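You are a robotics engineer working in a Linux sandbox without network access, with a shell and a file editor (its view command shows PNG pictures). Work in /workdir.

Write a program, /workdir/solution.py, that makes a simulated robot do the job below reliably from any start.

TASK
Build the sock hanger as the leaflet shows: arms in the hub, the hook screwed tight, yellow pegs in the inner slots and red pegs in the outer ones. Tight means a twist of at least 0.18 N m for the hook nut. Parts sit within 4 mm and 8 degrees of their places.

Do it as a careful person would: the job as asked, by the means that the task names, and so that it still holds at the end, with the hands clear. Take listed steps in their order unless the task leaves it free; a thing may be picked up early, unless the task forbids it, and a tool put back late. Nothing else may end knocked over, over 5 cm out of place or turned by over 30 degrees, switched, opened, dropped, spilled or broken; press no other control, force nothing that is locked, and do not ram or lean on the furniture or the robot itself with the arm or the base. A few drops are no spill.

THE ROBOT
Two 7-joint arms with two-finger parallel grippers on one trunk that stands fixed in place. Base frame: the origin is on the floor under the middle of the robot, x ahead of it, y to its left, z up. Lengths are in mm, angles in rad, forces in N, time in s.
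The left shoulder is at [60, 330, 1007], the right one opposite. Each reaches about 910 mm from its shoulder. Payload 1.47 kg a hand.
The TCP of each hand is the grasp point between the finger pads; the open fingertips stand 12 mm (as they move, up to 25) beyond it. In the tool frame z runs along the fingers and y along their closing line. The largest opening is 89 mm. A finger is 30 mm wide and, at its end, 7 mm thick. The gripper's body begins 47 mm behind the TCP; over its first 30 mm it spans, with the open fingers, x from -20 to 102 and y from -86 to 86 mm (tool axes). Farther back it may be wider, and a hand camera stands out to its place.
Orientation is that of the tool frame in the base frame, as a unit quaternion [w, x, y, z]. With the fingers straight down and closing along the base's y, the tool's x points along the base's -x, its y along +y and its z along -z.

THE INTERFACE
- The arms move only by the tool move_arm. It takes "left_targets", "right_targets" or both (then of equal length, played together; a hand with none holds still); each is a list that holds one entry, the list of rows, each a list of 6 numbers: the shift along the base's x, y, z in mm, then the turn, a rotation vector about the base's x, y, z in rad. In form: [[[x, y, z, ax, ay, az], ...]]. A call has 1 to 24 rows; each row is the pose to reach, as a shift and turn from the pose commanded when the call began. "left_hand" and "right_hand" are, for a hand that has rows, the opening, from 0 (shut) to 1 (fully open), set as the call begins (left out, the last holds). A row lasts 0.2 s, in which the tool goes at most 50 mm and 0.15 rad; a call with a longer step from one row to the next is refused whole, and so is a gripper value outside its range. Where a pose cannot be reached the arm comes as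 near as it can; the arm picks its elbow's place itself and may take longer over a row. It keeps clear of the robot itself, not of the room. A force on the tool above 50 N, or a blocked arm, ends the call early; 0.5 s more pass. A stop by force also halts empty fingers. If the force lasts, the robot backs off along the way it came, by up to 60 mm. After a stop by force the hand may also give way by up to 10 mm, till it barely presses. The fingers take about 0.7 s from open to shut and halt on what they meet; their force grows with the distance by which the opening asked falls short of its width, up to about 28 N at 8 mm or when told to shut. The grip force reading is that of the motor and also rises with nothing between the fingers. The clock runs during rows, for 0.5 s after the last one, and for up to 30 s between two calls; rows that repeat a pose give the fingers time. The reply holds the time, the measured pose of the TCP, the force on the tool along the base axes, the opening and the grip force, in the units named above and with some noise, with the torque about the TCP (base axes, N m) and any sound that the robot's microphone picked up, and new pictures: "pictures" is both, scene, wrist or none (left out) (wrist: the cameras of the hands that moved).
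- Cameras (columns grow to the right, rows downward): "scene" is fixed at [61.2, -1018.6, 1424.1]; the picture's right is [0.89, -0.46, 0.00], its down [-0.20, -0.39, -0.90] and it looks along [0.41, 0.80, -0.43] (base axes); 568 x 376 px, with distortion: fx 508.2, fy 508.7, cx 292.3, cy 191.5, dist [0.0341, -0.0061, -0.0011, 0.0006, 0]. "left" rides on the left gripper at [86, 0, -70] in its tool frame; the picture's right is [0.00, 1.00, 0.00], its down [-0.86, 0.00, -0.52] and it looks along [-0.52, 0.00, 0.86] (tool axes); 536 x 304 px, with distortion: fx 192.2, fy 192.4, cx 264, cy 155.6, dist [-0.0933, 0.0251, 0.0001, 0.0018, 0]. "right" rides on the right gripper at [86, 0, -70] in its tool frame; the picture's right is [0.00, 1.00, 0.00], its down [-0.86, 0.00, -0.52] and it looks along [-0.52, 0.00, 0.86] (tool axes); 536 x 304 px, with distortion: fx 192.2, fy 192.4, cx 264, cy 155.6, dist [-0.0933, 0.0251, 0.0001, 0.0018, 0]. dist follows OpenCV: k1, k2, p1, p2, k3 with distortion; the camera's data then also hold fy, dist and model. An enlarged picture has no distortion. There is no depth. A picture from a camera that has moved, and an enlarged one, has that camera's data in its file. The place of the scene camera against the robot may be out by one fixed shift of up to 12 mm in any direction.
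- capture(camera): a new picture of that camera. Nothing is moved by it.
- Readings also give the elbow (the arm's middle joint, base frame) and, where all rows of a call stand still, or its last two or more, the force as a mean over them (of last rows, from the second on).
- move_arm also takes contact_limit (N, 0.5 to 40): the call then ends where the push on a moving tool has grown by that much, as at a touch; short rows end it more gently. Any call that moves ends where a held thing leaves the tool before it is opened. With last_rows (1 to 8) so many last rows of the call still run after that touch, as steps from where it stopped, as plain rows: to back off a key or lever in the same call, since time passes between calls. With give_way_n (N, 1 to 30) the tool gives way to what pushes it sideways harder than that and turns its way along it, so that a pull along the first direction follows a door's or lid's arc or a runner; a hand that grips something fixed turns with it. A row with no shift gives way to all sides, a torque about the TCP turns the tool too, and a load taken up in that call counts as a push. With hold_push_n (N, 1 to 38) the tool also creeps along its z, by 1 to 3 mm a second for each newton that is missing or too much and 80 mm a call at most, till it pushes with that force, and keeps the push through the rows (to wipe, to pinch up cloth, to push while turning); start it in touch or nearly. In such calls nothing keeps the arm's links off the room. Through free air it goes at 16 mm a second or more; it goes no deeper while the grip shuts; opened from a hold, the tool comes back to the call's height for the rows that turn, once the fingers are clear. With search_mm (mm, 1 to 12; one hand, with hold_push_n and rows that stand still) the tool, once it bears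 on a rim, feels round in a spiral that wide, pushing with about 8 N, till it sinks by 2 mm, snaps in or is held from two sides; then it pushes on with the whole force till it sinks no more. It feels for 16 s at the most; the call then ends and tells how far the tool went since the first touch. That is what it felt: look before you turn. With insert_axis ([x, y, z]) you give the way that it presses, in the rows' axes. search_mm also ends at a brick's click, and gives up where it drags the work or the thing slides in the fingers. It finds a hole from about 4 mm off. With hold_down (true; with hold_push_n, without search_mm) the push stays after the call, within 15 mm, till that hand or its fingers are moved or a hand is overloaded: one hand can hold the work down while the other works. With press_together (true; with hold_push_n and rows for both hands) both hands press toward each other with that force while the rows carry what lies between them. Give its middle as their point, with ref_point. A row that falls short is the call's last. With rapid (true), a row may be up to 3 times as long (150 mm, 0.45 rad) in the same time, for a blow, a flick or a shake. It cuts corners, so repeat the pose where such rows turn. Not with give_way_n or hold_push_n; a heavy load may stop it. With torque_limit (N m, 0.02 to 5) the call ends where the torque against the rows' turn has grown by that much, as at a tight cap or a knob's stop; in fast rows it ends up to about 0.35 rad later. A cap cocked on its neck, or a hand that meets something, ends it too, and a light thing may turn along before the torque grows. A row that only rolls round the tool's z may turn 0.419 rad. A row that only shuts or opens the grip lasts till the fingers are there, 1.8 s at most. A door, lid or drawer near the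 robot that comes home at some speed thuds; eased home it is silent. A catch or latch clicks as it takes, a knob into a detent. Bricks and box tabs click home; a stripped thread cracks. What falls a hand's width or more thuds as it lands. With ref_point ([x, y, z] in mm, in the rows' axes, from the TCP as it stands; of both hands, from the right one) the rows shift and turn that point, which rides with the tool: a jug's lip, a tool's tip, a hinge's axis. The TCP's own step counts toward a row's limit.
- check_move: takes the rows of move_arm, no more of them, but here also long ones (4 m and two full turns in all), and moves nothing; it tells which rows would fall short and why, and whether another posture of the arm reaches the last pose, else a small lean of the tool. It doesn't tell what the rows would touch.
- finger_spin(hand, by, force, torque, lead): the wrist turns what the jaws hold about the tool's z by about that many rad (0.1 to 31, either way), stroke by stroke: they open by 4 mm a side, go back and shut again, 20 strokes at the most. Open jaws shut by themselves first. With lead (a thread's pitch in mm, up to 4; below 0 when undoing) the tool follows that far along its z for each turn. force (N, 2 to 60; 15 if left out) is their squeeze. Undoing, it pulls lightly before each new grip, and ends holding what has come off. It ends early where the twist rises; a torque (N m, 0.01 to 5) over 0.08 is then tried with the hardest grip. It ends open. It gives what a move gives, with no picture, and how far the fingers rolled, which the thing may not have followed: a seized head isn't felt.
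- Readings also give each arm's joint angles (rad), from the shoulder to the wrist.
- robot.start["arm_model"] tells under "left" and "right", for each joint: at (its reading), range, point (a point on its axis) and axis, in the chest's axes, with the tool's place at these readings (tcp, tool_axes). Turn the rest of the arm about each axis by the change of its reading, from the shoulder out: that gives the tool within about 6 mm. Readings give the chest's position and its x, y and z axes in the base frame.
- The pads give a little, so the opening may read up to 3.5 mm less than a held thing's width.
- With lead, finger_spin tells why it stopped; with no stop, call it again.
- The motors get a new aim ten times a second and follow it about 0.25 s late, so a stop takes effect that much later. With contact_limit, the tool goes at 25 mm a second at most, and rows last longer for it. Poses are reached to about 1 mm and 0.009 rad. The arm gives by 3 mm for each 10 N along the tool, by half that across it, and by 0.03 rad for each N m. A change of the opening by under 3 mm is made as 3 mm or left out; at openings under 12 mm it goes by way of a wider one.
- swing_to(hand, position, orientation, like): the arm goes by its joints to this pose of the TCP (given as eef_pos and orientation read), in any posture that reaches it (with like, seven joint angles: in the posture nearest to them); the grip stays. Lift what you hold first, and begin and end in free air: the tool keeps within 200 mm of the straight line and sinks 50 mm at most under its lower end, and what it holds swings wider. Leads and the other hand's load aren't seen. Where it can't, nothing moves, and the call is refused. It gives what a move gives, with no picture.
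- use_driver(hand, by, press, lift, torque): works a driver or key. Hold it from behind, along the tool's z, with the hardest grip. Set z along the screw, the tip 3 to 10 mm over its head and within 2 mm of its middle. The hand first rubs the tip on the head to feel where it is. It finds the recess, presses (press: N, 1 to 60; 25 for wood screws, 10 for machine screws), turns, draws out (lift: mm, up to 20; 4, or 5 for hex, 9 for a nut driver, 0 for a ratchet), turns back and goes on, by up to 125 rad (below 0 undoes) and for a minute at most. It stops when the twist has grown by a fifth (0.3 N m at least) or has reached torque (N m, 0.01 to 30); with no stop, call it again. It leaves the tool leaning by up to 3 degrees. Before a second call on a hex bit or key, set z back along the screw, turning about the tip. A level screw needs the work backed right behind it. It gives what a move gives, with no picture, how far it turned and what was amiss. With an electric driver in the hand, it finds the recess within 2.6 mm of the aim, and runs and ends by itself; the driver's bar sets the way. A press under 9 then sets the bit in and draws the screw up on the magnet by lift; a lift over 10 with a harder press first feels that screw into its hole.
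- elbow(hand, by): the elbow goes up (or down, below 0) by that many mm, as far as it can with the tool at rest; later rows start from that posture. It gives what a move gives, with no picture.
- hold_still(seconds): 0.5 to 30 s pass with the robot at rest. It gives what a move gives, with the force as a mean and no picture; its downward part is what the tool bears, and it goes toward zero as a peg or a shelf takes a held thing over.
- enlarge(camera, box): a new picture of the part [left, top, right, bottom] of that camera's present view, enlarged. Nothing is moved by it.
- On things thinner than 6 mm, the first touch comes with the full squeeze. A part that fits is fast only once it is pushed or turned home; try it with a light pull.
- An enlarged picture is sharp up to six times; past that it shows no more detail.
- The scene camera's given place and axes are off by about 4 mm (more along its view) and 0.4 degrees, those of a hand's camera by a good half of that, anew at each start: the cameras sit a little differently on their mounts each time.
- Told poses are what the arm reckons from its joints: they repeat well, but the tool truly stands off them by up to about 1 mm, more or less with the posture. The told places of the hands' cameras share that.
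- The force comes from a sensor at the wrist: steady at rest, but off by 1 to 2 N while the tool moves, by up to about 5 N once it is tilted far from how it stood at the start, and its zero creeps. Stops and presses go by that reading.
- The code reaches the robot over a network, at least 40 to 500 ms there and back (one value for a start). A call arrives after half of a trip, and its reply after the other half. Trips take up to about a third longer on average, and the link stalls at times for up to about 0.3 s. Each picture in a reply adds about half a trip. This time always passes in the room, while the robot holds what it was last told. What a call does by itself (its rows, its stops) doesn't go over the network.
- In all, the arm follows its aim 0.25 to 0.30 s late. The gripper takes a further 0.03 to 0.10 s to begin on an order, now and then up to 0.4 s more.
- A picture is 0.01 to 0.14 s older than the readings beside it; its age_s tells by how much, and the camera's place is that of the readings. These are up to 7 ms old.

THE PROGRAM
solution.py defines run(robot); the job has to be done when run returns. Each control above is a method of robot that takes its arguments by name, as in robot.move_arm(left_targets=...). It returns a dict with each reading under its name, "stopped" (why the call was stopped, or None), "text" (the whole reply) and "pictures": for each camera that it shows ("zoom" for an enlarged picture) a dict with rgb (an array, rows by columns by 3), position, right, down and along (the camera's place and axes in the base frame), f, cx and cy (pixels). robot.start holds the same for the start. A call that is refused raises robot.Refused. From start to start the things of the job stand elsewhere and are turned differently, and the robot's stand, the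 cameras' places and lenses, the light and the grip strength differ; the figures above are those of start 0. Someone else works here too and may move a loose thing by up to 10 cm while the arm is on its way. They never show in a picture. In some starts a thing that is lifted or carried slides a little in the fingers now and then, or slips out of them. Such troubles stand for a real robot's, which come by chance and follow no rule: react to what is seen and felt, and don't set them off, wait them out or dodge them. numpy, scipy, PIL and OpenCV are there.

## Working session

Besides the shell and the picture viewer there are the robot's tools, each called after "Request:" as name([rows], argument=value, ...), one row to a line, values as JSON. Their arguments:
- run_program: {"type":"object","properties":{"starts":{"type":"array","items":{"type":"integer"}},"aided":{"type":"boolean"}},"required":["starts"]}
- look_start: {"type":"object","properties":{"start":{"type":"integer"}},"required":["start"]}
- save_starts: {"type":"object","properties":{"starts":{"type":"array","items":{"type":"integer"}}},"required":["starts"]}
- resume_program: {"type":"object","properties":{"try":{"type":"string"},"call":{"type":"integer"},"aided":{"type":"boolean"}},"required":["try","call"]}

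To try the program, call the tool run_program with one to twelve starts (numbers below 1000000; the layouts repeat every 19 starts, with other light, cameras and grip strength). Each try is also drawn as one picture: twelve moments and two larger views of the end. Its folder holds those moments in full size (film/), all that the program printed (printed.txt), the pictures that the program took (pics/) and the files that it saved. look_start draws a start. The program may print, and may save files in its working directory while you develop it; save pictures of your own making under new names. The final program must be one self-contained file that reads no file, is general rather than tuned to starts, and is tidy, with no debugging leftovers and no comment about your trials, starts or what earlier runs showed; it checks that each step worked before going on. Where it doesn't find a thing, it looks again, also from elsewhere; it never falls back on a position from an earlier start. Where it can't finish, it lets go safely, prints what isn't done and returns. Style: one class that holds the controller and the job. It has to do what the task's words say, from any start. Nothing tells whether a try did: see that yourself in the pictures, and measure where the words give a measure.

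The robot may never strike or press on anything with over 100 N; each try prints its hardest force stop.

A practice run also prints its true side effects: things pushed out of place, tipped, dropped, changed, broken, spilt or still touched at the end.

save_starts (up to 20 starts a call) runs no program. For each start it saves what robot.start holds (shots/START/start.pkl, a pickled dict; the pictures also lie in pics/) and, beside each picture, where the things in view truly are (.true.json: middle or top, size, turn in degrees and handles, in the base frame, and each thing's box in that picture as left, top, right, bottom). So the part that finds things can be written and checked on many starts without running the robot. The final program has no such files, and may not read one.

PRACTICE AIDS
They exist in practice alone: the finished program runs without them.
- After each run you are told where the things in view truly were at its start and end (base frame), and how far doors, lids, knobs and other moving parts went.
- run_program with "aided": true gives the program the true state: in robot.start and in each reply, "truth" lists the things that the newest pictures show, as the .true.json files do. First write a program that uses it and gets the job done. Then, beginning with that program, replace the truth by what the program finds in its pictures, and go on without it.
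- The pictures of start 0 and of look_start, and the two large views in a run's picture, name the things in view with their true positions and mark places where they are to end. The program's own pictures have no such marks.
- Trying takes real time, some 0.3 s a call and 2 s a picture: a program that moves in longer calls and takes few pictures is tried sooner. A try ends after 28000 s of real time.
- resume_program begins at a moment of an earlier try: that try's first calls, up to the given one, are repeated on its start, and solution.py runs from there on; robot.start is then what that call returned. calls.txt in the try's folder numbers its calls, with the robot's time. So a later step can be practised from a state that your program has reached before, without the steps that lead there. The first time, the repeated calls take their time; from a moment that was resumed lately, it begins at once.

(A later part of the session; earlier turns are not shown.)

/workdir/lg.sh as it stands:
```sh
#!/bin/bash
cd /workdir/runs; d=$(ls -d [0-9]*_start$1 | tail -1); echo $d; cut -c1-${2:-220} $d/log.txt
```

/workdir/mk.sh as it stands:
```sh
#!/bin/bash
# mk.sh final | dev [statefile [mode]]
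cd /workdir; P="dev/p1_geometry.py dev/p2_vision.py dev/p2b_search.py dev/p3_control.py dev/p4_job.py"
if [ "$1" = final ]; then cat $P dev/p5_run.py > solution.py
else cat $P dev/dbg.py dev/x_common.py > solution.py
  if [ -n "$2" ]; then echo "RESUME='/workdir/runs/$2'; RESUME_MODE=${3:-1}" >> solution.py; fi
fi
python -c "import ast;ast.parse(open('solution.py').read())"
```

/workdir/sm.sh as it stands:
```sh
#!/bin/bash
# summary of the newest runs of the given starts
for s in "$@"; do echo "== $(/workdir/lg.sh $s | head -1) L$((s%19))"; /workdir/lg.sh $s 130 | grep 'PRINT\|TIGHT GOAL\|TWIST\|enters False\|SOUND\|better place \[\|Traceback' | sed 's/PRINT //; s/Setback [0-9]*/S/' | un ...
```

```bash
cd /workdir; sed -n 421,820p dev/p4_job.py
```

```text
    def sweeps_free(self, goal):
        """Whether the hanger stays clear of the other things on its way to a pose."""
        members, way = [self.hub] + self.mounted(), between(self.hub.pose, goal)
        skin = np.vstack([apply(inv(self.hub.pose) @ thing.pose, thing.shape.skin) for thing in members])
        gaps = [gap(apply(advance(self.hub.pose, share * way), skin), self.obstacles(*members))
                for share in np.linspace(0, 1, 15)]
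        return min(gaps) > min(gaps[0], 6) - 1

    def way_out(self, part):
        """A pose of the hanger, turned or slid, at which there is a way for a part that has none now, or None."""
        here = self.hub.pose
        places = [here] + list(islice(self.better_places(), 0, 20, 4))
        for place, yaw in product(places, (0, 0.4, -0.4, 0.8)):
            goal = place @ turn(z=yaw)
            if self.sweeps_free(goal):
                self.note_hanger(goal)
                steps = self.plan(part)
                self.note_hanger(here)
                if steps and steps[0].crowding < 2:
                    return goal
        return None

    # ------------------------------------------------------------ handling

    def seize(self, part, station):
        """Brings the open hand before the part, looks, closes in and grips. False where the part lies otherwise."""
        hand, grasp = station.hand, station.grasp
        sure = FOUND if station.pivot is None else 0.6 * FOUND
        self.grip(hand, station.opening)
        self.travel(hand, part.pose @ grasp.pose @ BACK)
        view = self.look(hand, apply(part.pose, part.shape.corners), 12)
        found = self.spot(part, [view], [part.pose], 8, (3, 3, 1, 0.02, 0.02, 0.04), station.pivot)
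        if found.score < sure:
            grasp.cost += 0.5
            raise Setback(f"the {part.kind.name} is no longer where it was")
        stray, part.pose = strayed(part.shape, part.pose, found.pose), found.pose
        if stray > 6:
            return False
        goal = part.pose @ grasp.pose
        if self.move(hand, goal @ shift(z=-35), contact_limit=6, rest=0):
            self.move(hand, goal, step=3, contact_limit=5)
        if apart(hand.aim, goal)[0] < 4 and abs(self.grip(hand, 0) - grasp.width) < 3.5:
            view = self.look(hand, apply(part.pose, part.shape.corners), 8)
            found = self.spot(part, [view], [part.pose], 3, (1.5, 1.5, 1.5, 0.04, 0.02, 0.04), view.tool @ shift(z=18))
            if found.score > sure:
                hand.load, part.pose, part.grip = part, found.pose, inv(view.tool) @ found.pose
                return True
        self.release(hand, station.opening)
        grasp.cost += 1.0
        raise Setback(f"the fingers did not close well on the {part.kind.name}")

    def release(self, hand, opening):
        hand.load = None
        self.grip(hand, opening)
        self.move(hand, hand.aim @ BACK, contact_limit=10, rest=0)

    def take(self, part, station):
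        hand = station.hand
        self.park(self.hands[OTHER[hand.name]])
        if self.seize(part, station):
            if not self.move(hand, shift(z=part.kind.lift) @ hand.aim, contact_limit=12):
                self.release(hand, station.opening)
                raise Setback(f"the {part.kind.name} did not come along")
            self.check_load(hand)

    def put_down(self, hand):
        """Sets the held part down, gently, on bare table near the hanger."""
        part, obstacles = hand.load, self.obstacles(hand.load)
        places = self.hub.pose[:2, 3] + np.array(list(product(range(-300, 301, 30), repeat=2)))
        places = places[np.argsort(norm(places - self.hub.pose[:2, 3], axis=1) + norm(places - hand.points[0, :2], axis=1) / 3)]
        for size, place in product((75, 55, 35), places):
            patch = place + np.vstack([circle(size * share, 0, 16)[:, :2] for share in (0.3, 0.7, 1)])
            column = np.vstack([np.c_[patch, np.full(len(patch), self.table + z)] for z in (10, 50, 90)])
            if gap(column, obstacles) < 15 or not self.bare(patch):
                continue
            for yaw in heading(place - hand.points[0, :2]) + np.array([0, 1.5, -1.5]):
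                held = upright(yaw) @ part.grip
                middle, lowest = apply(held, part.shape.centre), apply(held, part.shape.corners)[:, 2].min()
                goal = shift(*(place - middle[:2]), self.table + 70 - lowest) @ upright(yaw)
                if self.travel(hand, goal, optional=True):
                    self.move(hand, shift(z=-76) @ goal, step=4, contact_limit=4)
                    return self.release(hand, self.opening(hand) + 12)
        raise Setback(f"there is no place to put the {part.kind.name} down")

    def hand_over(self, part, meeting):
        giver = self.holder(part)
        self.park(meeting.hand)
        self.travel(giver, meeting.pose @ inv(part.grip))
        if not self.check_load(giver):
            return
        grip, giver.load = part.grip, None
        try:
            self.seize(part, meeting)
        finally:
            if not meeting.hand.load:
                part.grip, giver.load = grip, part
        if meeting.hand.load:
            self.release(giver, self.opening(giver) + 20)
            self.park(giver)
            self.check_load(meeting.hand)

    def lower(self, hand, pose, height, **options):
        """Brings the held part straight to a height over a pose."""
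        return self.move(hand, shift(z=height) @ pose @ inv(hand.load.grip), **options)

    def sight(self, hand, socket):
        """Looks at the hanger from where the hand is; gives the view if the hanger was found, else None."""
        view = self.look(hand, apply(socket.holder.pose, socket.holder.shape.corners), 15)
        if not self.find_hanger([view]):
            return None
        if socket.holder is not self.hub:
            self.level_arms()
            arm = socket.holder
            found = self.spot(arm, [view], [arm.pose], 3, (0.5, 0.5, 0.5, 0.004, 0.005, 0.02), arm.pose, 0)
            arm.pose = found.pose if found.score > FOUND else arm.pose
        return view

    def enters(self, hand, pose):
        """Lowers the held part to its pose in the hanger, feeling for a miss. Tells whether it went in."""
        kind = hand.load.kind
        self.lower(hand, pose, kind.entry + 4, contact_limit=5, rest=2)
        zero = self.force(hand)[2]
        if kind is HOOK:
            self.lower(hand, pose, -3, step=1.5, contact_limit=5, rest=2)
            self.move(hand, shift(z=4) @ self.pose(hand), step=2, rest=2)
            caught = self.force(hand)[2] < zero - 1.2
            self.move(hand, shift(z=-3.5) @ hand.aim, step=2)
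            return caught
        if not self.lower(hand, pose, kind.entry - 7, step=2, contact_limit=4, rest=2) or self.force(hand)[2] > zero + 1.2:
            return False
        self.lower(hand, pose, -0.5, step=3, contact_limit=3)
        if kind is not ARMS:    # a peg drops the last bit, so that no finger bears on the arm as it opens
            self.move(hand, shift(z=2) @ hand.aim, step=2)
        return (hand.load.pose - pose)[2, 3] < 0.2 * kind.entry

    def insert(self, part, station):
        hand, kind, socket = station.hand, part.kind, station.socket
        twist = inv(socket.holder.pose @ socket.place) @ station.pose
        self.park(self.hands[OTHER[hand.name]])
        self.travel(hand, shift(z=kind.lift) @ station.pose @ inv(part.grip))
        if not self.check_load(hand):
            return
        for aside in (0, 0, 1.5, -1.5, 3, -3):
            self.lower(hand, socket.holder.pose @ socket.place @ twist, kind.entry + 14, contact_limit=5)
            if not self.check_load(hand):
                return
            if not self.sight(hand, socket):
                break
            pose = socket.holder.pose @ socket.place @ twist
            if self.enters(hand, shift(*aside * hand.aim[:3, 0]) @ pose) and self.sight(hand, socket):
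                if apart(pose, socket.holder.pose @ socket.place @ twist)[0] < 5:
                    self.release(hand, station.opening)
                    return self.confirm(hand, part, socket, twist)
            if not self.move(hand, shift(z=(pose - part.pose)[2, 3] + kind.entry + 14) @ hand.aim, contact_limit=10):
                break
        self.move(hand, shift(z=40) @ hand.aim, contact_limit=10)
        socket.setbacks += 1
        raise Setback(f"the {kind.name} did not go into its place")

    def confirm(self, hand, part, socket, twist):
        """Looks whether the part that was let go sits in the socket, and notes it as mounted if so."""
        view = self.sight(hand, socket)
        part.pose = socket.holder.pose @ socket.place @ twist
        view = view and self.look(hand, apply(part.pose, part.shape.corners), 15)
        found = view and self.spot(part, [view], [part.pose], 4, (1, 1, 1.5, 0.03, 0.03, 0.05))
        if found and found.score > 0.8 * FOUND:
            part.pose = found.pose
            if self.note_mounted(part):
                return
        raise Setback(f"the {part.kind.name} is not seen in its place")

    @staticmethod
    def sits(pose, socket):
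        """Whether a part at a pose is in the socket."""
        local = inv(socket.holder.pose @ socket.place) @ pose
        square = socket.kind is HOOK or min(apart(twist, local)[1] for twist in socket.kind.symmetry) < 0.15
        return norm(local[:2, 3]) < 3.5 and abs(local[2, 3]) < 4 and local[2, 2] > 0.99 and square

    def note_mounted(self, part):
        """Notes the part as mounted if it lies at the place of an empty socket, and tells whether it does."""
        for socket in self.empty(part.kind):
            if self.sits(part.pose, socket):
                socket.part = part
                return True
        return False

    # ------------------------------------------------------------ the job

    def move_hanger(self, goal):
        """Takes the hanger by its top and carries it, just off the table, to a pose; None leaves it where it is."""
        if goal is None or not self.view_hanger():
            return
        handle, grasps = (self.stud.part, HOOK.grasps[:2]) if self.stud.part else (self.hub, HUBS.grasps)
        before, offset = self.hub.pose, inv(self.hub.pose) @ handle.pose
        starts, ends = ([station for hand in self.hands.values() for station in self.stations(hand, handle, pose, grasps)]
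                        for pose in (handle.pose, goal @ offset))
        route = self.direct(handle, starts, ends)
        if not route:
            return
        hand = route[0].hand
        self.park(self.hands[OTHER[hand.name]])
        try:
            if self.seize(handle, route[0]):
                height = hand.aim[2, 3]
                if self.move(hand, shift(z=HUBS.lift) @ hand.aim, step=2):
                    way = between(handle.pose, goal @ offset) * (1, 1, 0, 0, 0, 1)
                    self.move(hand, advance(handle.pose, way) @ inv(handle.grip), spin=0.06, contact_limit=6)
                self.move(hand, shift(z=height - hand.aim[2, 3]) @ hand.aim, step=2, contact_limit=4)
                self.release(hand, route[0].opening)
        finally:
            after, self.hub.pose, handle.pose = handle.pose @ inv(offset), before, before @ offset
            self.note_hanger(after)
        if not self.view_hanger():
            raise Setback("the hub is not where it was put")

    def next_part(self, kind):
        """The part in a hand, else a loose one seen from near just now: first those that would be hardest later."""
        def turn_of(part):
            centre = apply(part.pose, part.shape.centre)
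            from_hub = norm(centre - self.hub.pose[:3, 3])
            on_hanger = centre[2] > self.table + 65 and from_hub < 140
            return not on_hanger, part.setbacks, from_hub if kind is ARMS else -norm(centre - self.left.points[0])

        parts = sorted(self.loose(kind), key=turn_of)
        part = next((part for part in parts if self.holder(part)), None)
        if part is None and not (parts and self.inspect(parts[0])):
            raise Setback(f"the {kind.name} has to be looked for")
        return part or parts[0]

    def mount(self, kind):
        """Brings one part of a kind to its place."""
        part = self.next_part(kind)
        if not self.holder(part) and self.note_mounted(part):
            return
        part.setbacks += 1
        if self.holder(part) and part.setbacks % 3 == 0:
            self.put_down(self.holder(part))
            raise Setback(f"the {kind.name} has to be taken afresh")
        for _ in range(10):
            steps, holder = self.plan(part), self.holder(part)
            if not steps:
                if holder:
                    self.put_down(holder)
                else:
                    self.move_hanger(self.way_out(part))
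                raise Setback(f"there is no way to bring the {kind.name} to its place")
            if not holder:
                self.take(part, steps[0])
            elif len(steps) > 2:
                self.hand_over(part, steps[1])
            else:
                self.insert(part, steps[1])
            if among(part, self.mounted()):
                return
        raise Setback(f"the {kind.name} does not keep still")

    def view_nut(self):
        """Finds the hanger, then how high on its stud and how turned the nut is."""
        nut, views = self.stud.part, self.view_hanger(2)
        axis = shift(*self.hub.pose[:3, 3])
        guesses = spun([shift(z=z) for z in (3, 7)], 12)
        found = views and self.spot(nut, views, [axis @ guess for guess in guesses], 2, (1, 1, 3, 0.005, 0.005, 0.2), axis, 8)
        if not found or found.score < 0.7 * FOUND:
            raise Setback("the hook nut is not seen on the hub")
        nut.pose = axis @ shift(z=found.pose[2, 3] - axis[2, 3]) @ turn(z=heading(found.pose[:3, 0]))
        return (nut.pose - axis)[2, 3]

    def prove_twist(self, hand, zero, idle):
        """Pushes the hub down ever harder and turns on by small steps; gives the twist that the nut bears at rest."""
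        for push in np.linspace(PUSH, PUSH + 12, 8):
            self.press(hand, push, zero)
            self.follow(hand, np.r_[0, 0, 0, 0, 0, -0.02], rest=2)
            if self.twist(hand) - idle > TIGHT:
                break
        return self.twist(hand) - idle

    def tighten(self):
        """Turns the hook by half turns. For the last ones the hand pushes the hub onto the table, which holds it."""
        height, nut = self.view_nut(), self.stud.part
        axis, hand = self.hub.pose[:3, 3], self.nearer_hand(self.hub.pose[:3, 3])
        last = heading(axis - hand.points[0]) - PI / 2
        stroke = 0.4 + (heading(nut.pose[:3, 0]) - last - 0.4) % PI

        def at_hook(above=0.0):
            return shift(*axis) @ shift(z=height + HOOK.grasps[0].pose[2, 3] + above) @ upright(last + stroke)

        self.grip(hand, 66)
        self.travel(hand, at_hook(65))
        if not self.sight(hand, self.stud):
            raise Setback("the hanger is no longer where it was")
        axis, twist = self.hub.pose[:3, 3], 0.0
        for _ in range(14):
            if not self.move(hand, at_hook(), step=4, contact_limit=5, rest=2):
                break
            zero, idle = self.force(hand), self.twist(hand)
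            if abs(self.grip(hand, 0) - 8) > 3:
                break
            firm = height < CLAMPED + 1.6
            self.press(hand, PUSH if firm else 6, zero)
            lead = min(PITCH * stroke / (2 * PI), max(height - CLAMPED, 0))
            turned = self.follow(hand, np.r_[0, 0, -lead, 0, 0, -stroke], spin=0.05 if firm else 0.2, torque_limit=TIGHT)
            seated = not turned or self.twist(hand) - idle > TIGHT / 2
            twist = self.prove_twist(hand, zero, idle) if seated else 0.0
            self.press(hand, 0, zero)
            self.grip(hand, 66)
            hand.aim, height, stroke = self.pose(hand), height - lead, PI
            if seated:
                break
            self.follow(hand, np.r_[0, 0, 0, 0, 0, stroke], spin=0.3, rest=0)
        self.release(hand, 66)
        if twist > TIGHT:
            self.level_arms()
        if self.view_nut() > CLAMPED + 2 or twist < TIGHT:
            raise Setback("the hook nut is not tight yet")
        self.tight = True
        self.sockets += [new_socket(kind, seat.part, shift(SLOTS[kind.colour], 0, PEG_HEAD))
                         for seat in self.sockets[:len(SEATS)] for kind in (YELLOW, RED)]

    def review(self):
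        """Looks at the hanger from two sides, to see that all that was mounted is still in its place."""
        views, count = self.view_hanger(2), len(self.mounted())
        if not views:
            raise Setback("the hanger is no longer where it was")
        self.audit(views)
        if len(self.mounted()) < count:
            raise Setback("a part is not seen in its place")
        self.reviewed = count

    def next_step(self):
        if not self.placed:
            self.move_hanger(next(self.better_places(), None))
            self.placed = True
        elif self.empty(ARMS):
            self.mount(ARMS)
        elif self.reviewed < len(SEATS):
            self.review()
        elif self.empty(HOOK):
            self.mount(HOOK)
        elif not self.tight:
            self.tighten()
        elif self.empty(YELLOW) or self.empty(RED):
            self.mount(YELLOW if self.empty(YELLOW) else RED)
        else:
            self.review()

    def take_stock(self):
        """Makes sure of what the hands hold and where the hanger is; surveys the table if anything is missing."""
        fallen = []
        for hand in self.hands.values():
            if hand.load and self.grip(hand, 0) < 2:
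                fallen.append(hand.load)
                hand.load = None
                self.let_fall(fallen[-1])
        views = self.hub.pose is not None and self.view_hanger(2 if self.mounted() else 1)
        if views:
            self.audit(views)
        for part in fallen:
            if not among(part, self.mounted()):
                self.inspect(part)
        if not views or any(map(self.missing, STEPS)) or not all(hand.calibrated for hand in self.hands.values()):
            self.survey()

    def build(self):
        for attempt in range(30):
            try:
                self.take_stock()
                while self.reviewed < PARTS:
                    self.next_step()
                break
            except (Setback, self.robot.Refused) as setback:
                print(f"Setback {attempt + 1}: {setback}")
        for hand in self.hands.values():
            try:
                if hand.load:
                    self.put_down(hand)
                self.park(hand)
            except (Setback, self.robot.Refused) as setback:
                print(f"Clearing away: {setback}")
        print(self.report())

    def report(self):
        if self.reviewed == PARTS:
            return "The sock hanger is built."
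        names = [part.kind.name for part in self.mounted()]
        undone = [f"{count - names.count(name)} x {name} not mounted"
                  for name, count in COUNTS.items() if names.count(name) < count]
        return "Not done: " + ", ".join(undone + ["hook nut not tight"] * (not self.tight) or ["the last check"])
```

```bash
cd /workdir; ./mk.sh dev; tail -3 solution.py; df -h /workdir | tail -1; du -sh runs; ls runs | tail -20
```

```text
    else: j=XX(robot)
    j.build()
RESUME=None
/dev/vda        252G  7.5G   74G  10% /
6.1G	runs
023_start42
023_start43
023_start45
023_start47
023_start49
024_start33
024_start35
024_start36
024_start38
024_start47
024_start49
025_start33
025_start35
025_start40
025_start41
025_start44
025_start49
026_start33
026_start41
026_start44
```

Request:
run_program(starts=[60,58,63,71,52,55])

```text
start 60: the program ran to its end; ended at 1378 s after 723 calls; force stops 0; side effects: none; picture: runs/027_start60/film.png
truly, at the start (base frame, mm): sock hanger hub middle [727.0, 146.0, 798.0], turned 71.0 degrees; hanger arm middle [571.0, 517.0, 755.0], turned -65.0 degrees; hanger peg middle [540.0, -125.0, 784.0], turned -89.0 degrees; hanger peg middle [538.0, -21.0, 784.0], turned -89.0 degrees; hanger arm middle [579.0, 374.0, 757.0], turned -81.0 degrees; hanger peg middle [616.0, -175.0, 784.0], turned -89.0 degrees; hanger peg middle [541.0, -177.0, 784.0], turned -89.0 degrees; hanger arm middle [698.0, 404.0, 756.0], turned -43.0 degrees; hanger peg middle [614.0, -71.0, 784.0], turned -89.0 degrees; hanger peg middle [615.0, -123.0, 784.0], turned -89.0 degrees; hanger arm middle [720.0, 529.0, 755.0], turned 136.0 degrees; hanger peg middle [539.0, -73.0, 784.0], turned -89.0 degrees;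 hanger peg middle [613.0, -19.0, 784.0], turned -89.0 degrees; hook nut middle [739.0, -47.0, 771.0], turned -2.0 degrees; hanger peg board middle [630.0, -97.0, 758.0], turned -89.0 degrees
truly, at the end (base frame, mm): sock hanger hub middle [529.0, 166.0, 798.0], turned 57.0 degrees; hanger arm middle [489.0, 105.0, 835.0], turned -122.0 degrees; hanger peg middle [568.0, 226.0, 821.0], turned 57.0 degrees; hanger peg middle [625.0, 103.0, 821.0], turned -33.0 degrees; hanger arm middle [569.0, 227.0, 835.0], turned 57.0 degrees; hanger peg middle [469.0, 204.0, 821.0], turned -33.0 degrees; hanger peg middle [467.0, 68.0, 821.0], turned -122.0 degrees; hanger arm middle [467.0, 206.0, 835.0], turned 147.0 degrees; hanger peg middle [490.0, 105.0, 821.0], turned -122.0 degrees; hanger peg middle [431.0, 229.0, 821.0], turned 147.0 degrees; hanger arm middle [590.0, 126.0, 835.0], turned -33.0 degrees; hanger peg middle [588.0, 127.0, 821.0], turned -32.0 degrees; hanger peg middle [592.0, 263.0, 821.0], turned 57.0 degrees; hook nut middle [529.0, 166.0, 887.0], turned 52.0 degrees
The sock hanger is built.

start 58: the program ran to its end; ended at 1171 s after 723 calls; force stops 0; side effects: none; picture: runs/027_start58/film.png
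truly, at the start (base frame, mm): sock hanger hub middle [500.0, 298.0, 798.0], turned 27.0 degrees; hanger arm middle [368.0, 565.0, 758.0], turned -94.0 degrees; hanger peg middle [374.0, -8.0, 784.0], turned -93.0 degrees; hanger peg middle [380.0, 96.0, 784.0], turned -93.0 degrees; hanger arm middle [407.0, 536.0, 758.0], turned -88.0 degrees; hanger peg middle [446.0, -64.0, 784.0], turned -93.0 degrees; hanger peg middle [371.0, -60.0, 784.0], turned -93.0 degrees; hanger arm middle [498.0, 564.0, 755.0], turned -104.0 degrees; hanger peg middle [452.0, 40.0, 784.0], turned -93.0 degrees; hanger peg middle [449.0, -12.0, 784.0], turned -93.0 degrees; hanger arm middle [598.0, 520.0, 752.0], turned -34.0 degrees; hanger peg middle [377.0, 44.0, 784.0], turned -93.0 degrees; hanger peg middle [455.0, 92.0, 784.0], turned -93.0 degrees; hook nut middle [588.0, 65.0, 773.0], turned -26.0 degrees; hanger peg board middle [465.0, 13.0, 758.0], turned -93.0 degrees; yellow plug middle [674.0, -67.0, 754.0], turned -90.0 degrees
truly, at the end (base frame, mm): sock hanger hub middle [495.0, 300.0, 798.0], turned 26.0 degrees; hanger arm middle [526.0, 234.0, 835.0], turned -64.0 degrees; hanger peg middle [430.0, 268.0, 821.0], turned -154.0 degrees; hanger peg middle [391.0, 249.0, 821.0], turned -154.0 degrees; hanger arm middle [463.0, 365.0, 835.0], turned 116.0 degrees; hanger peg middle [559.0, 331.0, 821.0], turned 26.0 degrees; hanger peg middle [598.0, 351.0, 821.0], turned 26.0 degrees; hanger arm middle [429.0, 268.0, 835.0], turned -154.0 degrees; hanger peg middle [464.0, 364.0, 821.0], turned 116.0 degrees; hanger peg middle [545.0, 196.0, 821.0], turned -64.0 degrees; hanger arm middle [560.0, 332.0, 835.0], turned 26.0 degrees; hanger peg middle [526.0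, 235.0, 821.0], turned -64.0 degrees; hanger peg middle [444.0, 404.0, 821.0], turned -64.0 degrees; hook nut middle [495.0, 300.0, 887.0], turned 21.0 degrees; hanger arm board middle [468.0, 558.0, 748.0], turned -94.0 degrees
The sock hanger is built.

start 63: the program ran to its end; ended at 1047 s after 659 calls; force stops 0; side effects: none; picture: runs/027_start63/film.png
truly, at the start (base frame, mm): sock hanger hub middle [581.0, 125.0, 798.0], turned -102.0 degrees; hanger arm middle [446.0, 458.0, 750.0], turned 51.0 degrees; hanger peg middle [469.0, -246.0, 784.0], turned -91.0 degrees; hanger peg middle [470.0, -142.0, 784.0], turned -91.0 degrees; hanger arm middle [459.0, 309.0, 755.0], turned -111.0 degrees; hanger peg middle [544.0, -299.0, 784.0], turned -91.0 degrees; hanger peg middle [469.0, -298.0, 784.0], turned -91.0 degrees; hanger arm middle [578.0, 349.0, 758.0], turned -123.0 degrees; hanger peg middle [545.0, -195.0, 784.0], turned -91.0 degrees; hanger peg middle [544.0, -247.0, 784.0], turned -91.0 degrees; hanger arm middle [661.0, 327.0, 756.0], turned 78.0 degrees; hanger peg middle [470.0, -194.0, 784.0], turned -91.0 degrees; hanger peg middle [545.0, -143.0, 784.0], turned -91.0 degrees; hook nut middle [674.0, -128.0, 773.0], turned -8.0 degrees; hanger peg board middle [560.0, -221.0, 758.0], turned -91.0 degrees; hanger arm board middle [579.0, 378.0, 748.0], turned -88.0 degrees
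truly, at the end (base frame, mm): sock hanger hub middle [580.0, 127.0, 798.0], turned -112.0 degrees; hanger arm middle [647.0, 100.0, 835.0], turned -22.0 degrees; hanger peg middle [606.0, 193.0, 821.0], turned -111.0 degrees; hanger peg middle [687.0, 84.0, 821.0], turned 158.0 degrees; hanger arm middle [512.0, 154.0, 835.0], turned 159.0 degrees; hanger peg middle [553.0, 61.0, 821.0], turned -112.0 degrees; hanger peg middle [471.0, 170.0, 821.0], turned 159.0 degrees; hanger arm middle [552.0, 59.0, 835.0], turned -112.0 degrees; hanger peg middle [513.0, 153.0, 821.0], turned 159.0 degrees; hanger peg middle [536.0, 20.0, 821.0], turned -112.0 degrees; hanger arm middle [606.0, 195.0, 835.0], turned 69.0 degrees; hanger peg middle [646.0, 100.0, 821.0], turned -22.0 degrees; hanger peg middle [622.0, 234.0, 821.0], turned -111.0 degrees; hook nut middle [580.0, 127.0, 887.0], turned 65.0 degrees
The sock hanger is built.

start 71: the program ran to its end; ended at 1178 s after 684 calls; force stops 0; side effects: none; picture: runs/027_start71/film.png
truly, at the start (base frame, mm): sock hanger hub middle [491.0, 281.0, 798.0], turned -145.0 degrees; hanger arm middle [320.0, 508.0, 758.0], turned -93.0 degrees; hanger peg middle [327.0, -118.0, 784.0], turned -91.0 degrees; hanger peg middle [329.0, -14.0, 784.0], turned -91.0 degrees; hanger arm middle [411.0, 396.0, 755.0], turned 16.0 degrees; hanger peg middle [401.0, -171.0, 784.0], turned -91.0 degrees; hanger peg middle [326.0, -170.0, 784.0], turned -91.0 degrees; hanger arm middle [398.0, 488.0, 758.0], turned -111.0 degrees; hanger peg middle [403.0, -67.0, 784.0], turned -91.0 degrees; hanger peg middle [402.0, -119.0, 784.0], turned -91.0 degrees; hanger arm middle [519.0, 426.0, 755.0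], turned 114.0 degrees; hanger peg middle [328.0, -66.0, 784.0], turned -91.0 degrees; hanger peg middle [404.0, -15.0, 784.0], turned -91.0 degrees; hook nut middle [507.0, -173.0, 773.0], turned 150.0 degrees; hanger peg board middle [417.0, -93.0, 758.0], turned -91.0 degrees; sock hanger leaflet middle [740.0, 220.0, 873.0], turned -90.0 degrees
truly, at the end (base frame, mm): sock hanger hub middle [491.0, 282.0, 798.0], turned -142.0 degrees; hanger arm middle [537.0, 224.0, 835.0], turned -51.0 degrees; hanger peg middle [435.0, 237.0, 821.0], turned -142.0 degrees; hanger peg middle [401.0, 210.0, 821.0], turned -142.0 degrees; hanger arm middle [549.0, 326.0, 835.0], turned 38.0 degrees; hanger peg middle [536.0, 226.0, 821.0], turned -51.0 degrees; hanger peg middle [420.0, 372.0, 821.0], turned 128.0 degrees; hanger arm middle [434.0, 236.0, 835.0], turned -141.0 degrees; hanger peg middle [447.0, 338.0, 821.0], turned 129.0 degrees; hanger peg middle [583.0, 353.0, 821.0], turned 38.0 degrees; hanger arm middle [447.0, 339.0, 835.0], turned 128.0 degrees; hanger peg middle [548.0, 325.0, 821.0], turned 38.0 degrees; hanger peg middle [564.0, 191.0, 821.0], turned -51.0 degrees; hook nut middle [491.0, 282.0, 887.0], turned 34.0 degrees; hanger arm board middle [420.0, 505.0, 748.0], turned -93.0 degrees
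The sock hanger is built.

start 52: the program ran to its end; ended at 1225 s after 682 calls; force stops 0; side effects: none; picture: runs/027_start52/film.png
truly, at the start (base frame, mm): sock hanger hub middle [491.0, 281.0, 798.0], turned -145.0 degrees; hanger arm middle [320.0, 508.0, 758.0], turned -93.0 degrees; hanger peg middle [327.0, -118.0, 784.0], turned -91.0 degrees; hanger peg middle [329.0, -14.0, 784.0], turned -91.0 degrees; hanger arm middle [411.0, 396.0, 755.0], turned 16.0 degrees; hanger peg middle [401.0, -171.0, 784.0], turned -91.0 degrees; hanger peg middle [326.0, -170.0, 784.0], turned -91.0 degrees; hanger arm middle [398.0, 488.0, 758.0], turned -111.0 degrees; hanger peg middle [403.0, -67.0, 784.0], turned -91.0 degrees; hanger peg middle [402.0, -119.0, 784.0], turned -91.0 degrees; hanger arm middle [519.0, 426.0, 755.0], turned 114.0 degrees; hanger peg middle [328.0, -66.0, 784.0], turned -91.0 degrees; hanger peg middle [404.0, -15.0, 784.0], turned -91.0 degrees; hook nut middle [507.0, -173.0, 773.0], turned 150.0 degrees; hanger peg board middle [417.0, -93.0, 758.0], turned -91.0 degrees; yellow plug middle [624.0, -159.0, 754.0], turned -90.0 degrees
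truly, at the end (base frame, mm): sock hanger hub middle [494.0, 281.0, 798.0], turned -142.0 degrees; hanger arm middle [539.0, 223.0, 835.0], turned -52.0 degrees; hanger peg middle [450.0, 337.0, 821.0], turned 128.0 degrees; hanger peg middle [566.0, 189.0, 821.0], turned 129.0 degrees; hanger arm middle [551.0, 326.0, 835.0], turned 39.0 degrees; hanger peg middle [538.0, 225.0, 821.0], turned -52.0 degrees; hanger peg middle [585.0, 352.0, 821.0], turned 39.0 degrees; hanger arm middle [436.0, 236.0, 835.0], turned -142.0 degrees; hanger peg middle [550.0, 325.0, 821.0], turned 39.0 degrees; hanger peg middle [403.0, 210.0, 821.0], turned -142.0 degrees; hanger arm middle [449.0, 338.0, 835.0], turned 128.0 degrees; hanger peg middle [438.0, 236.0, 821.0], turned -142.0 degrees; hanger peg middle [422.0, 372.0, 821.0], turned -52.0 degrees; hook nut middle [494.0, 281.0, 887.0], turned 34.0 degrees; hanger arm board middle [420.0, 505.0, 748.0], turned -93.0 degrees
The sock hanger is built.

start 55: the program ran to its end; ended at 1138 s after 726 calls; force stops 0; side effects: none; picture: runs/027_start55/film.png
truly, at the start (base frame, mm): sock hanger hub middle [628.0, 262.0, 798.0], turned 28.0 degrees; hanger arm middle [653.0, 542.0, 758.0], turned -174.0 degrees; hanger peg middle [487.0, -30.0, 784.0], turned -89.0 degrees; hanger peg middle [486.0, 74.0, 784.0], turned -89.0 degrees; hanger arm middle [589.0, 490.0, 755.0], turned -9.0 degrees; hanger peg middle [562.0, -81.0, 784.0], turned -89.0 degrees; hanger peg middle [487.0, -82.0, 784.0], turned -89.0 degrees; hanger arm middle [565.0, 664.0, 755.0], turned 96.0 degrees; hanger peg middle [561.0, 23.0, 784.0], turned -89.0 degrees; hanger peg middle [562.0, -29.0, 784.0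], turned -89.0 degrees; hanger arm middle [671.0, 632.0, 755.0], turned 125.0 degrees; hanger peg middle [486.0, 22.0, 784.0], turned -89.0 degrees; hanger peg middle [561.0, 75.0, 784.0], turned -89.0 degrees; hook nut middle [715.0, 42.0, 768.0], turned 33.0 degrees; hanger peg board middle [576.0, -3.0, 758.0], turned -89.0 degrees
truly, at the end (base frame, mm): sock hanger hub middle [628.0, 262.0, 798.0], turned 25.0 degrees; hanger arm middle [598.0, 328.0, 835.0], turned 115.0 degrees; hanger peg middle [599.0, 327.0, 821.0], turned 115.0 degrees; hanger peg middle [733.0, 312.0, 821.0], turned 25.0 degrees; hanger arm middle [694.0, 294.0, 835.0], turned 25.0 degrees; hanger peg middle [564.0, 232.0, 821.0], turned -155.0 degrees; hanger peg middle [677.0, 158.0, 821.0], turned -64.0 degrees; hanger arm middle [659.0, 196.0, 835.0], turned -65.0 degrees; hanger peg middle [693.0, 292.0, 821.0], turned 26.0 degrees; hanger peg middle [524.0, 213.0, 821.0], turned -155.0 degrees; hanger arm middle [562.0, 231.0, 835.0], turned -155.0 degrees; hanger peg middle [658.0, 198.0, 821.0], turned -63.0 degrees; hanger peg middle [579.0, 368.0, 821.0], turned -64.0 degrees; hook nut middle [628.0, 262.0, 887.0], turned 19.0 degrees
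The sock hanger is built.
```

```bash
cd /workdir; N=12 ./sm.sh 60 58 63 71 52 55; ls runs/027_start60 | grep -v '^[ov][0-9]\|^state' 
```

```text
== 027_start60 L3
  1 better place [531.6  161.52 843.54] [71.31  0.    0.  ] [28.04]
  1 S: the fingers did not close well on the hook nut
  1   TWIST 0.28 5
  1 The sock hanger is built.
== 027_start58 L1
  1 S: the left hand was stopped on its way: stopped (left hand): the held thing left the tool; the commanded pose is no
  1   TWIST 0.28 8
  1 The sock hanger is built.
== 027_start63 L6
  1   TWIST 0.3 7
  1 The sock hanger is built.
== 027_start71 L14
  1   TWIST 0.27 5
  1 The sock hanger is built.
== 027_start52 L14
  1   TWIST 0.32 7
  1 The sock hanger is built.
== 027_start55 L17
  1 S: the arm has to be looked for
  1   TWIST 0.34 8
  1 S: the yellow peg did not come along
  1 The sock hanger is built.
calls.txt
film
film.png
log.txt
pics
printed.txt
solution.py
```

View /workdir/runs/027_start60/film.png

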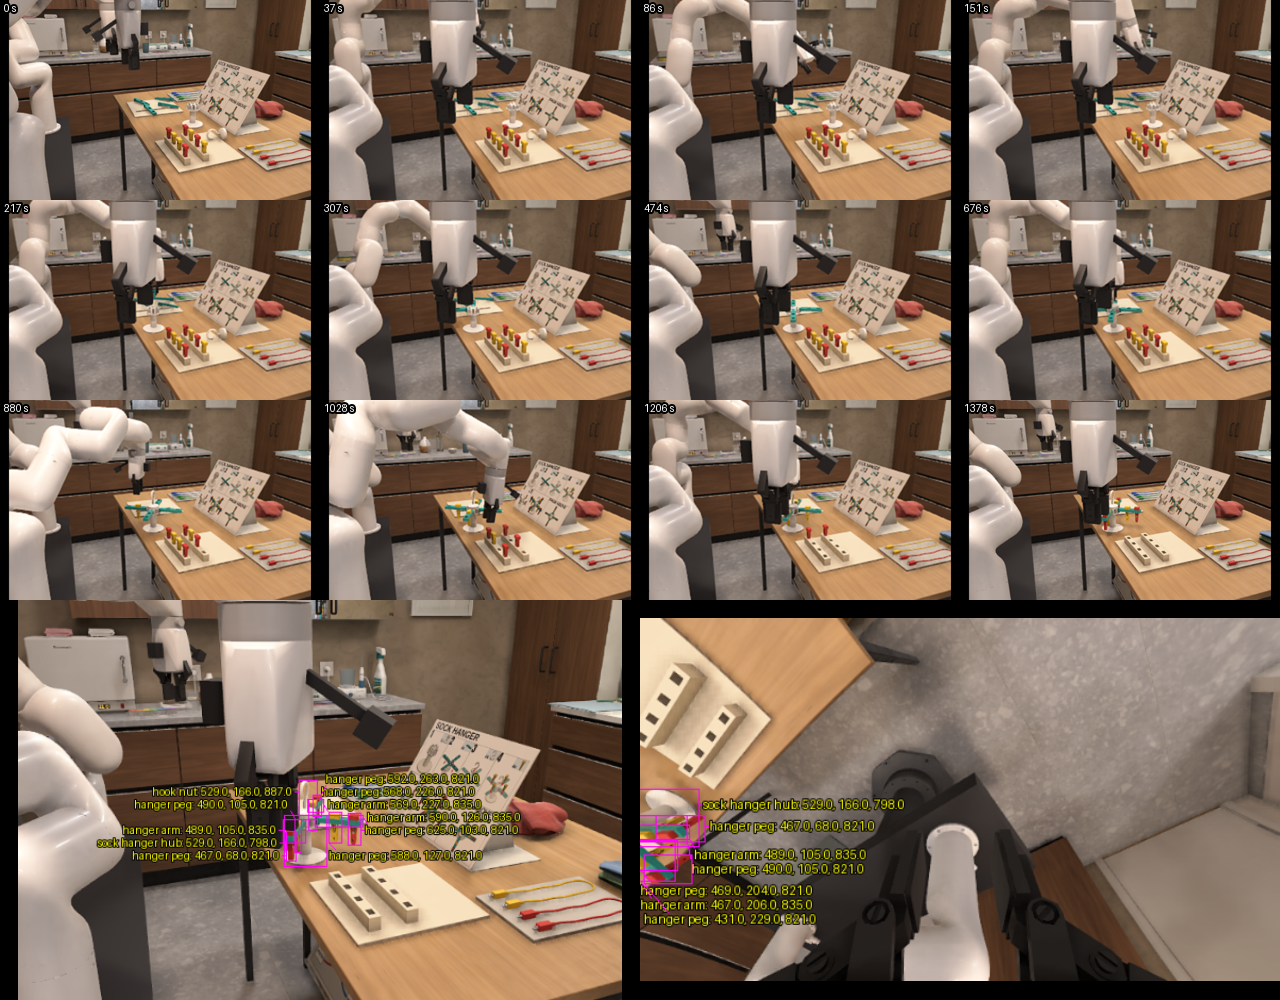

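```bash
cd /workdir; ./lg.sh 60 200 | grep -n -B12 -A14 'did not close well'; echo ======; ./lg.sh 55 200 | grep -n -B10 -A12 'did not come along'
```

```text
92-STEP call 213 t 401.6 mounted 4 hub [531.16 161.94 843.54] [72.13  0.    0.  ]
93-    loc view_hanger None v[70, 71] s=0.85 n=1714 d=[ 0.3 -0.1  0.4] [ 0. -0.  0.]
94-    loc audit teal v[70, 71] s=0.90 n=294 d=[0.1 0.3 1. ] [-1.4  1.9 -0.2]
95-    loc audit teal v[70, 71] s=0.81 n=316 d=[-0.1 -0.1  1.3] [-1.  -1.6 -0.1]
96-    loc audit teal v[70, 71] s=0.92 n=311 d=[ 0.  -0.2  1.3] [ 2.2  0.  -0.1]
97-    loc audit teal v[70, 71] s=0.79 n=312 d=[0.1 0.2 1.3] [ 0.5  2.1 -0.1]
98-STEP call 219 t 410.2 mounted 4 hub [531.49 161.81 843.54] [72.16  0.    0.  ]
99-    loc inspect white v[72, 73] s=0.74 n=228 d=[-0.8 -2.4  0.8] [ 0.5  1.3 -2.2]
100-    loc inspect white v[72, 73] s=0.74 n=228 d=[-0. -0.  0.] [-0. -0.  0.]
101-  plan hook nut [('right', [11.0, -6.0, 6.0], [-0.8, 0.5, -0.3], 0.6, 4.4), ('left', [0.0, 0.0, 64.0], [0.0, 0.0, -1.0], 0.7, 0.0), ('left', [0.0, 0.0, 64.0], [0.0, 0.0, -1.0], 0.0, 0.0)] 0.4s call 23
102-    loc seize white v[74] s=0.71 n=135 d=[-0.1  0.9 -0.5] [-0.6 -0.3 -0. ]
103-    stop 238 stopped in row 11 (right hand): the force on the tool changed by as much as was asked; the commanded
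104:PRINT Setback 1: the fingers did not close well on the hook nut
105-STOCK call 240
106-    loc view_hanger None v[75, 76] s=0.86 n=1712 d=[-0.2  0.1  0.2] [ 0.1 -0.1 -0. ]
107-    loc audit teal v[75, 76] s=0.93 n=275 d=[0.1 0.3 0.6] [-1.3  1.9 -0.1]
108-    loc audit teal v[75, 76] s=0.82 n=296 d=[-0.2 -0.2  1. ] [-1.1 -1.6 -0.1]
109-    loc audit teal v[75, 76] s=0.93 n=297 d=[-0.1 -0.2  1. ] [ 2.1  0.1 -0.1]
110-    loc audit teal v[75, 76] s=0.80 n=301 d=[0.2 0.2 1.1] [ 0.6  2.1 -0.1]
111-STEP call 249 t 467.3 mounted 4 hub [531.27 161.88 843.54] [72.14  0.    0.  ]
112-    loc inspect white v[77, 78] s=0.66 n=229 d=[-1.2 -1.   2.3] [ 0.4 -0.   0.2]
113-    loc inspect white v[77, 78] s=0.58 n=227 d=[-1.1 -6.5  1.9] [ 3.9  0.5 -7.3]
114-    loc inspect white v[77, 78] s=0.66 n=229 d=[ 0. -0. -0.] [ 0.  0. -0.]
115-    loc inspect white v[77, 78] s=0.66 n=228 d=[-0. -0. -0.] [-0.  0.  0.]
116-    loc inspect white v[77, 78] s=0.65 n=229 d=[0. 0. 0.] [ 0. -0. -0.]
117-  plan hook nut [('right', [13.0, -0.0, 6.0], [-0.9, 0.0, -0.3], 1.8, 0.0), ('left', [0.0, 0.0, 64.0], [0.0, 0.0, -1.0], 0.7, 0.0), ('left', [0.0, 0.0, 64.0], [0.0, 0.0, -1.0], 0.0, 0.0)] 0.4s call 26
118-    loc seize white v[79] s=0.81 n=107 d=[ 1.6  0.6 -1.4] [-0.   0.4 -0.1]
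======
205-    loc sight teal v[135] s=0.92 n=94 d=[ 0.3 -0.2  0.3] [-0.1 -0.   0. ]
206-    loc confirm yellow v[136] s=0.83 n=46 d=[0.2 0.7 1.7] [-1.6  1.  -0.4]
207-  MOUNTED yellow peg [ 0.53 -0.44  1.65] [179.62  -0.98  -1.59]
208-STEP call 518 t 806.7 mounted 8 hub [628.68 261.02 844.82] [24.64  0.    0.  ]
209-    loc inspect yellow v[137, 138] s=0.79 n=124 d=[-0.1  0.5 -0.5] [0.3 0.1 0.6]
210-    loc inspect yellow v[137, 138] s=0.79 n=124 d=[-0. -0. -0.] [ 0.1  0.  -0. ]
211-  plan yellow peg [('left', [0.0, 0.0, 16.0], [0.0, 0.0, -1.0], 0.0, 0.0), ('left', [0.0, 0.0, 16.0], [0.0, 0.0, -1.0], 0.0, 0.1)] 0.2s call 525
212-    loc seize yellow v[139] s=0.70 n=54 d=[-0.1  1.1  1. ] [-0.8 -0.2 -0.1]
213-    loc seize yellow v[140] s=0.78 n=31 d=[-0.  -2.3  0.7] [ 1.6  0.1 -0. ]
214-    stop 534 stopped in row 2 (left hand): the held thing left the tool; the commanded pose is now the measured o
215:PRINT Setback 2: the yellow peg did not come along
216-STOCK call 536
217-    loc view_hanger None v[141, 142] s=0.88 n=1005 d=[-0.3  0.  -0.4] [-0.1 -0.2 -0. ]
218-    loc audit yellow v[141, 142] s=0.81 n=63 d=[-0.4 -0.8 -0.6] [ 1.   0.1 -0.3]
219-    loc audit red v[141, 142] s=0.54 n=81 d=[ 2.2 -0.8  3.3] [ 0.5 -0.5  0.7]
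220-    loc audit yellow v[141, 142] s=0.73 n=79 d=[ 0.7  0.2 -0.6] [-0.5  0.9  0.8]
221-    loc audit red v[141, 142] s=0.43 n=88 d=[ 3.9  1.7 -3.3] [-1.1  1.2  0.6]
222-    loc audit yellow v[141, 142] s=0.79 n=79 d=[-0.3  0.2 -1. ] [0.3 0.3 0.6]
223-    loc audit red v[141, 142] s=0.43 n=108 d=[ 4.1 -0.2  1.8] [ 0.2 -0.1 -0.4]
224-    loc audit yellow v[141, 142] s=0.35 n=103 d=[ 4.3  1.  -3.2] [ 0.5  0.6 -0.1]
225-    loc audit red v[141, 142] s=0.45 n=69 d=[ 0.5 -1.9 -2.2] [-0.1 -0.3 -1.1]
226-STEP call 542 t 840.8 mounted 8 hub [628.36 261.05 844.82] [24.63  0.    0.  ]
227-    loc inspect yellow v[143, 144] s=0.40 n=121 d=[ -1.1  -4.4 -22.7] [ 2.  -1.9 -0.7]
```

```bash
cd /workdir; ./lg.sh 58 200 | grep -n -B8 -A22 'Setback 1'; echo =====;  ./lg.sh 55 200 | grep -n -B10 -A6 'Setback 1'
```

```text
52-    loc inspect teal v[45, 46] s=0.92 n=325 d=[-0.  0. -0.] [-0. -0. -0.]
53-  plan arm [('left', [52.0, 0.0, 15.0], [0.0, 0.0, -1.0], 0.1, 0.0), ('left', [52.0, 0.0, 15.0], [0.0, 0.0, -1.0], 0.1, 0.0)] 0.1s call 138
54-    loc seize teal v[47] s=0.91 n=143 d=[ 0.  -0.1 -0.5] [-0.4  0.1  0. ]
55-    loc seize teal v[48] s=0.89 n=127 d=[-0.5  0.2  0.8] [ 0.2 -0.1  0. ]
56-    loc check_load teal v[49] s=0.87 n=127 d=[-0.  -0.2 -0.4] [-0.2  0.  -0. ]
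57-    loc check_load teal v[49] s=0.76 n=119 d=[-0.1 -0.2 -0.4] [-0.1  0.1  0. ]
58-  plan arm [('left', [52.0, 0.0, 15.0], [-0.0, -0.0, -1.0], 0.0, 0.0), ('left', [52.0, 0.0, 15.0], [-0.0, -0.0, -1.0], 0.0, 0.0)] 0.1s call 148
59-    stop 149 stopped (left hand): the held thing left the tool; the commanded pose is now the measured one
60:PRINT Setback 1: the left hand was stopped on its way: stopped (left hand): the held thing left the tool; the commanded pose is now the measured one
61-STOCK call 149
62-    loc view_hanger None v[50, 51] s=0.85 n=1114 d=[-0.5  0.5  0. ] [ 0.1 -0.   0.1]
63-    loc audit teal v[50, 51] s=0.89 n=255 d=[0.3 0.1 0.7] [ 0.1  2.1 -0.1]
64-    loc audit teal v[50, 51] s=0.84 n=315 d=[0.8 0.2 2.2] [-2.8  0.9 -0. ]
65-    loc audit teal v[50, 51] s=0.12 n=324 d=[0.5 0.  0.9] [-0.8  2.2 -0.2]
66-    loc audit teal v[50, 51] s=0.18 n=303 d=[0.4 0.1 0.8] [-0.7 -0.2 -0.5]
67-    loc inspect teal v[52, 53] s=0.39 n=318 d=[-20.7  12.1   3.6] [-0.7  2.7  3.8]
68-    loc inspect teal v[52, 53] s=0.37 n=239 d=[ 0.5 47.1 18.6] [1.4 3.4 0.9]
69-    loc inspect teal v[52, 53] s=0.45 n=310 d=[-2.4  1.1  2.4] [ 2.3 -1.4  2.4]
70-    loc inspect teal v[52, 53] s=0.45 n=310 d=[ 0. -0.  0.] [-0.  0.  0.]
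71-    loc inspect teal v[52, 53] s=0.45 n=310 d=[ 0. -0.  0.] [-0.  0.  0.]
72-    loc view_hanger None v[66] s=0.89 n=547 d=[-0.3 -0.1 -0.1] [ 0.1 -0.  -0. ]
73-SURVEY 5s table 740.6 [('hub', 499, 298, 799), ('yel', 454, 39, 784), ('yel', 446, -64, 784), ('yel', 378, 45, 784), ('yel', 376, -8, 784), ('red', 456, 92, 784), ('red', 447, -15, 784), ('red', 380, 
74-STEP call 197 t 331.0 mounted 2 hub [498.52 298.37 844.59] [27.49  0.    0.  ]
75-    loc inspect teal v[67, 68] s=0.89 n=305 d=[ 2.9 -1.6  3.8] [ 0.  -0.5 -1.5]
76-    loc inspect teal v[67, 68] s=0.89 n=305 d=[ 0. -0.  0.] [ 0.  0. -0.]
77-  plan arm [('left', [52.0, 0.0, 15.0], [0.0, 0.0, -1.0], 0.0, 0.0), ('left', [52.0, 0.0, 15.0], [0.0, 0.0, -1.0], 0.1, 0.0)] 0.2s call 203
78-    loc seize teal v[69] s=0.91 n=143 d=[-0.1 -0.1 -0.8] [-0.3  0.6  0. ]
79-    loc seize teal v[70] s=0.87 n=126 d=[-0.3  0.2  0.7] [ 0.2 -0.2 -0. ]
80-    loc check_load teal v[71] s=0.88 n=126 d=[-0.  -0.1 -0.3] [-0.2  0.1 -0. ]
81-    loc check_load teal v[71] s=0.76 n=119 d=[-0.1 -0.2 -0.4] [-0.1  0.   0. ]
82-  plan arm [('left', [52.0, 0.0, 15.0], [0.0, -0.0, -1.0], 0.0, 0.0), ('left', [52.0, 0.0, 15.0], [0.0, -0.0, -1.0], 0.0, 0.0)] 0.1s call 213
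=====
60-    loc check_load teal v[51] s=0.85 n=127 d=[ 0.  -0.   0.1] [ 0.1 -0.1 -0. ]
61-    loc check_load teal v[51] s=0.71 n=122 d=[-0.1 -0.  -0.2] [ 0.3  0.2 -0. ]
62-    loc sight None v[52] s=0.84 n=323 d=[-0.3 -0.4  0.2] [-0.  -0.1  0.1]
63-    stop 156 stopped in row 6 (left hand): the force on the tool changed by as much as was asked; the commanded p
64-  enters True dz -0.1 [-0.5  0.1  0.2]
65-    loc sight None v[53] s=0.79 n=308 d=[0.5 0.2 0.4] [ 0.  -0.   0.3]
66-    loc sight None v[54] s=0.85 n=347 d=[ 0.1 -0.4  1. ] [-0.1 -0.1 -0. ]
67-    loc confirm teal v[55] s=0.93 n=127 d=[-0.5 -0.4  0.3] [ 0.6 -1.9 -0.2]
68-  MOUNTED arm [0.67 0.08 0.27] [-0.2   1.92  0.37]
69-STEP call 161 t 252.2 mounted 3 hub [627.89 261.   844.82] [29.05  0.    0.  ]
70:PRINT Setback 1: the arm has to be looked for
71-STOCK call 161
72-    loc view_hanger None v[56, 57] s=0.89 n=1395 d=[ 0.1  0.  -0.5] [-0.1 -0.2 -0. ]
73-    loc audit teal v[56, 57] s=0.93 n=257 d=[0.2 0.2 1. ] [-0.5  2.  -0.2]
74-    loc audit teal v[56, 57] s=0.92 n=281 d=[-0.4  0.5 -0.5] [-2.5  0.4 -0.3]
75-    loc audit teal v[56, 57] s=0.93 n=268 d=[-0.7 -0.3 -1.1] [ 1.6 -0.9 -0.1]
76-    loc audit teal v[56, 57] s=0.15 n=291 d=[0.4 0.2 1. ] [0.7 0.2 0.7]
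```

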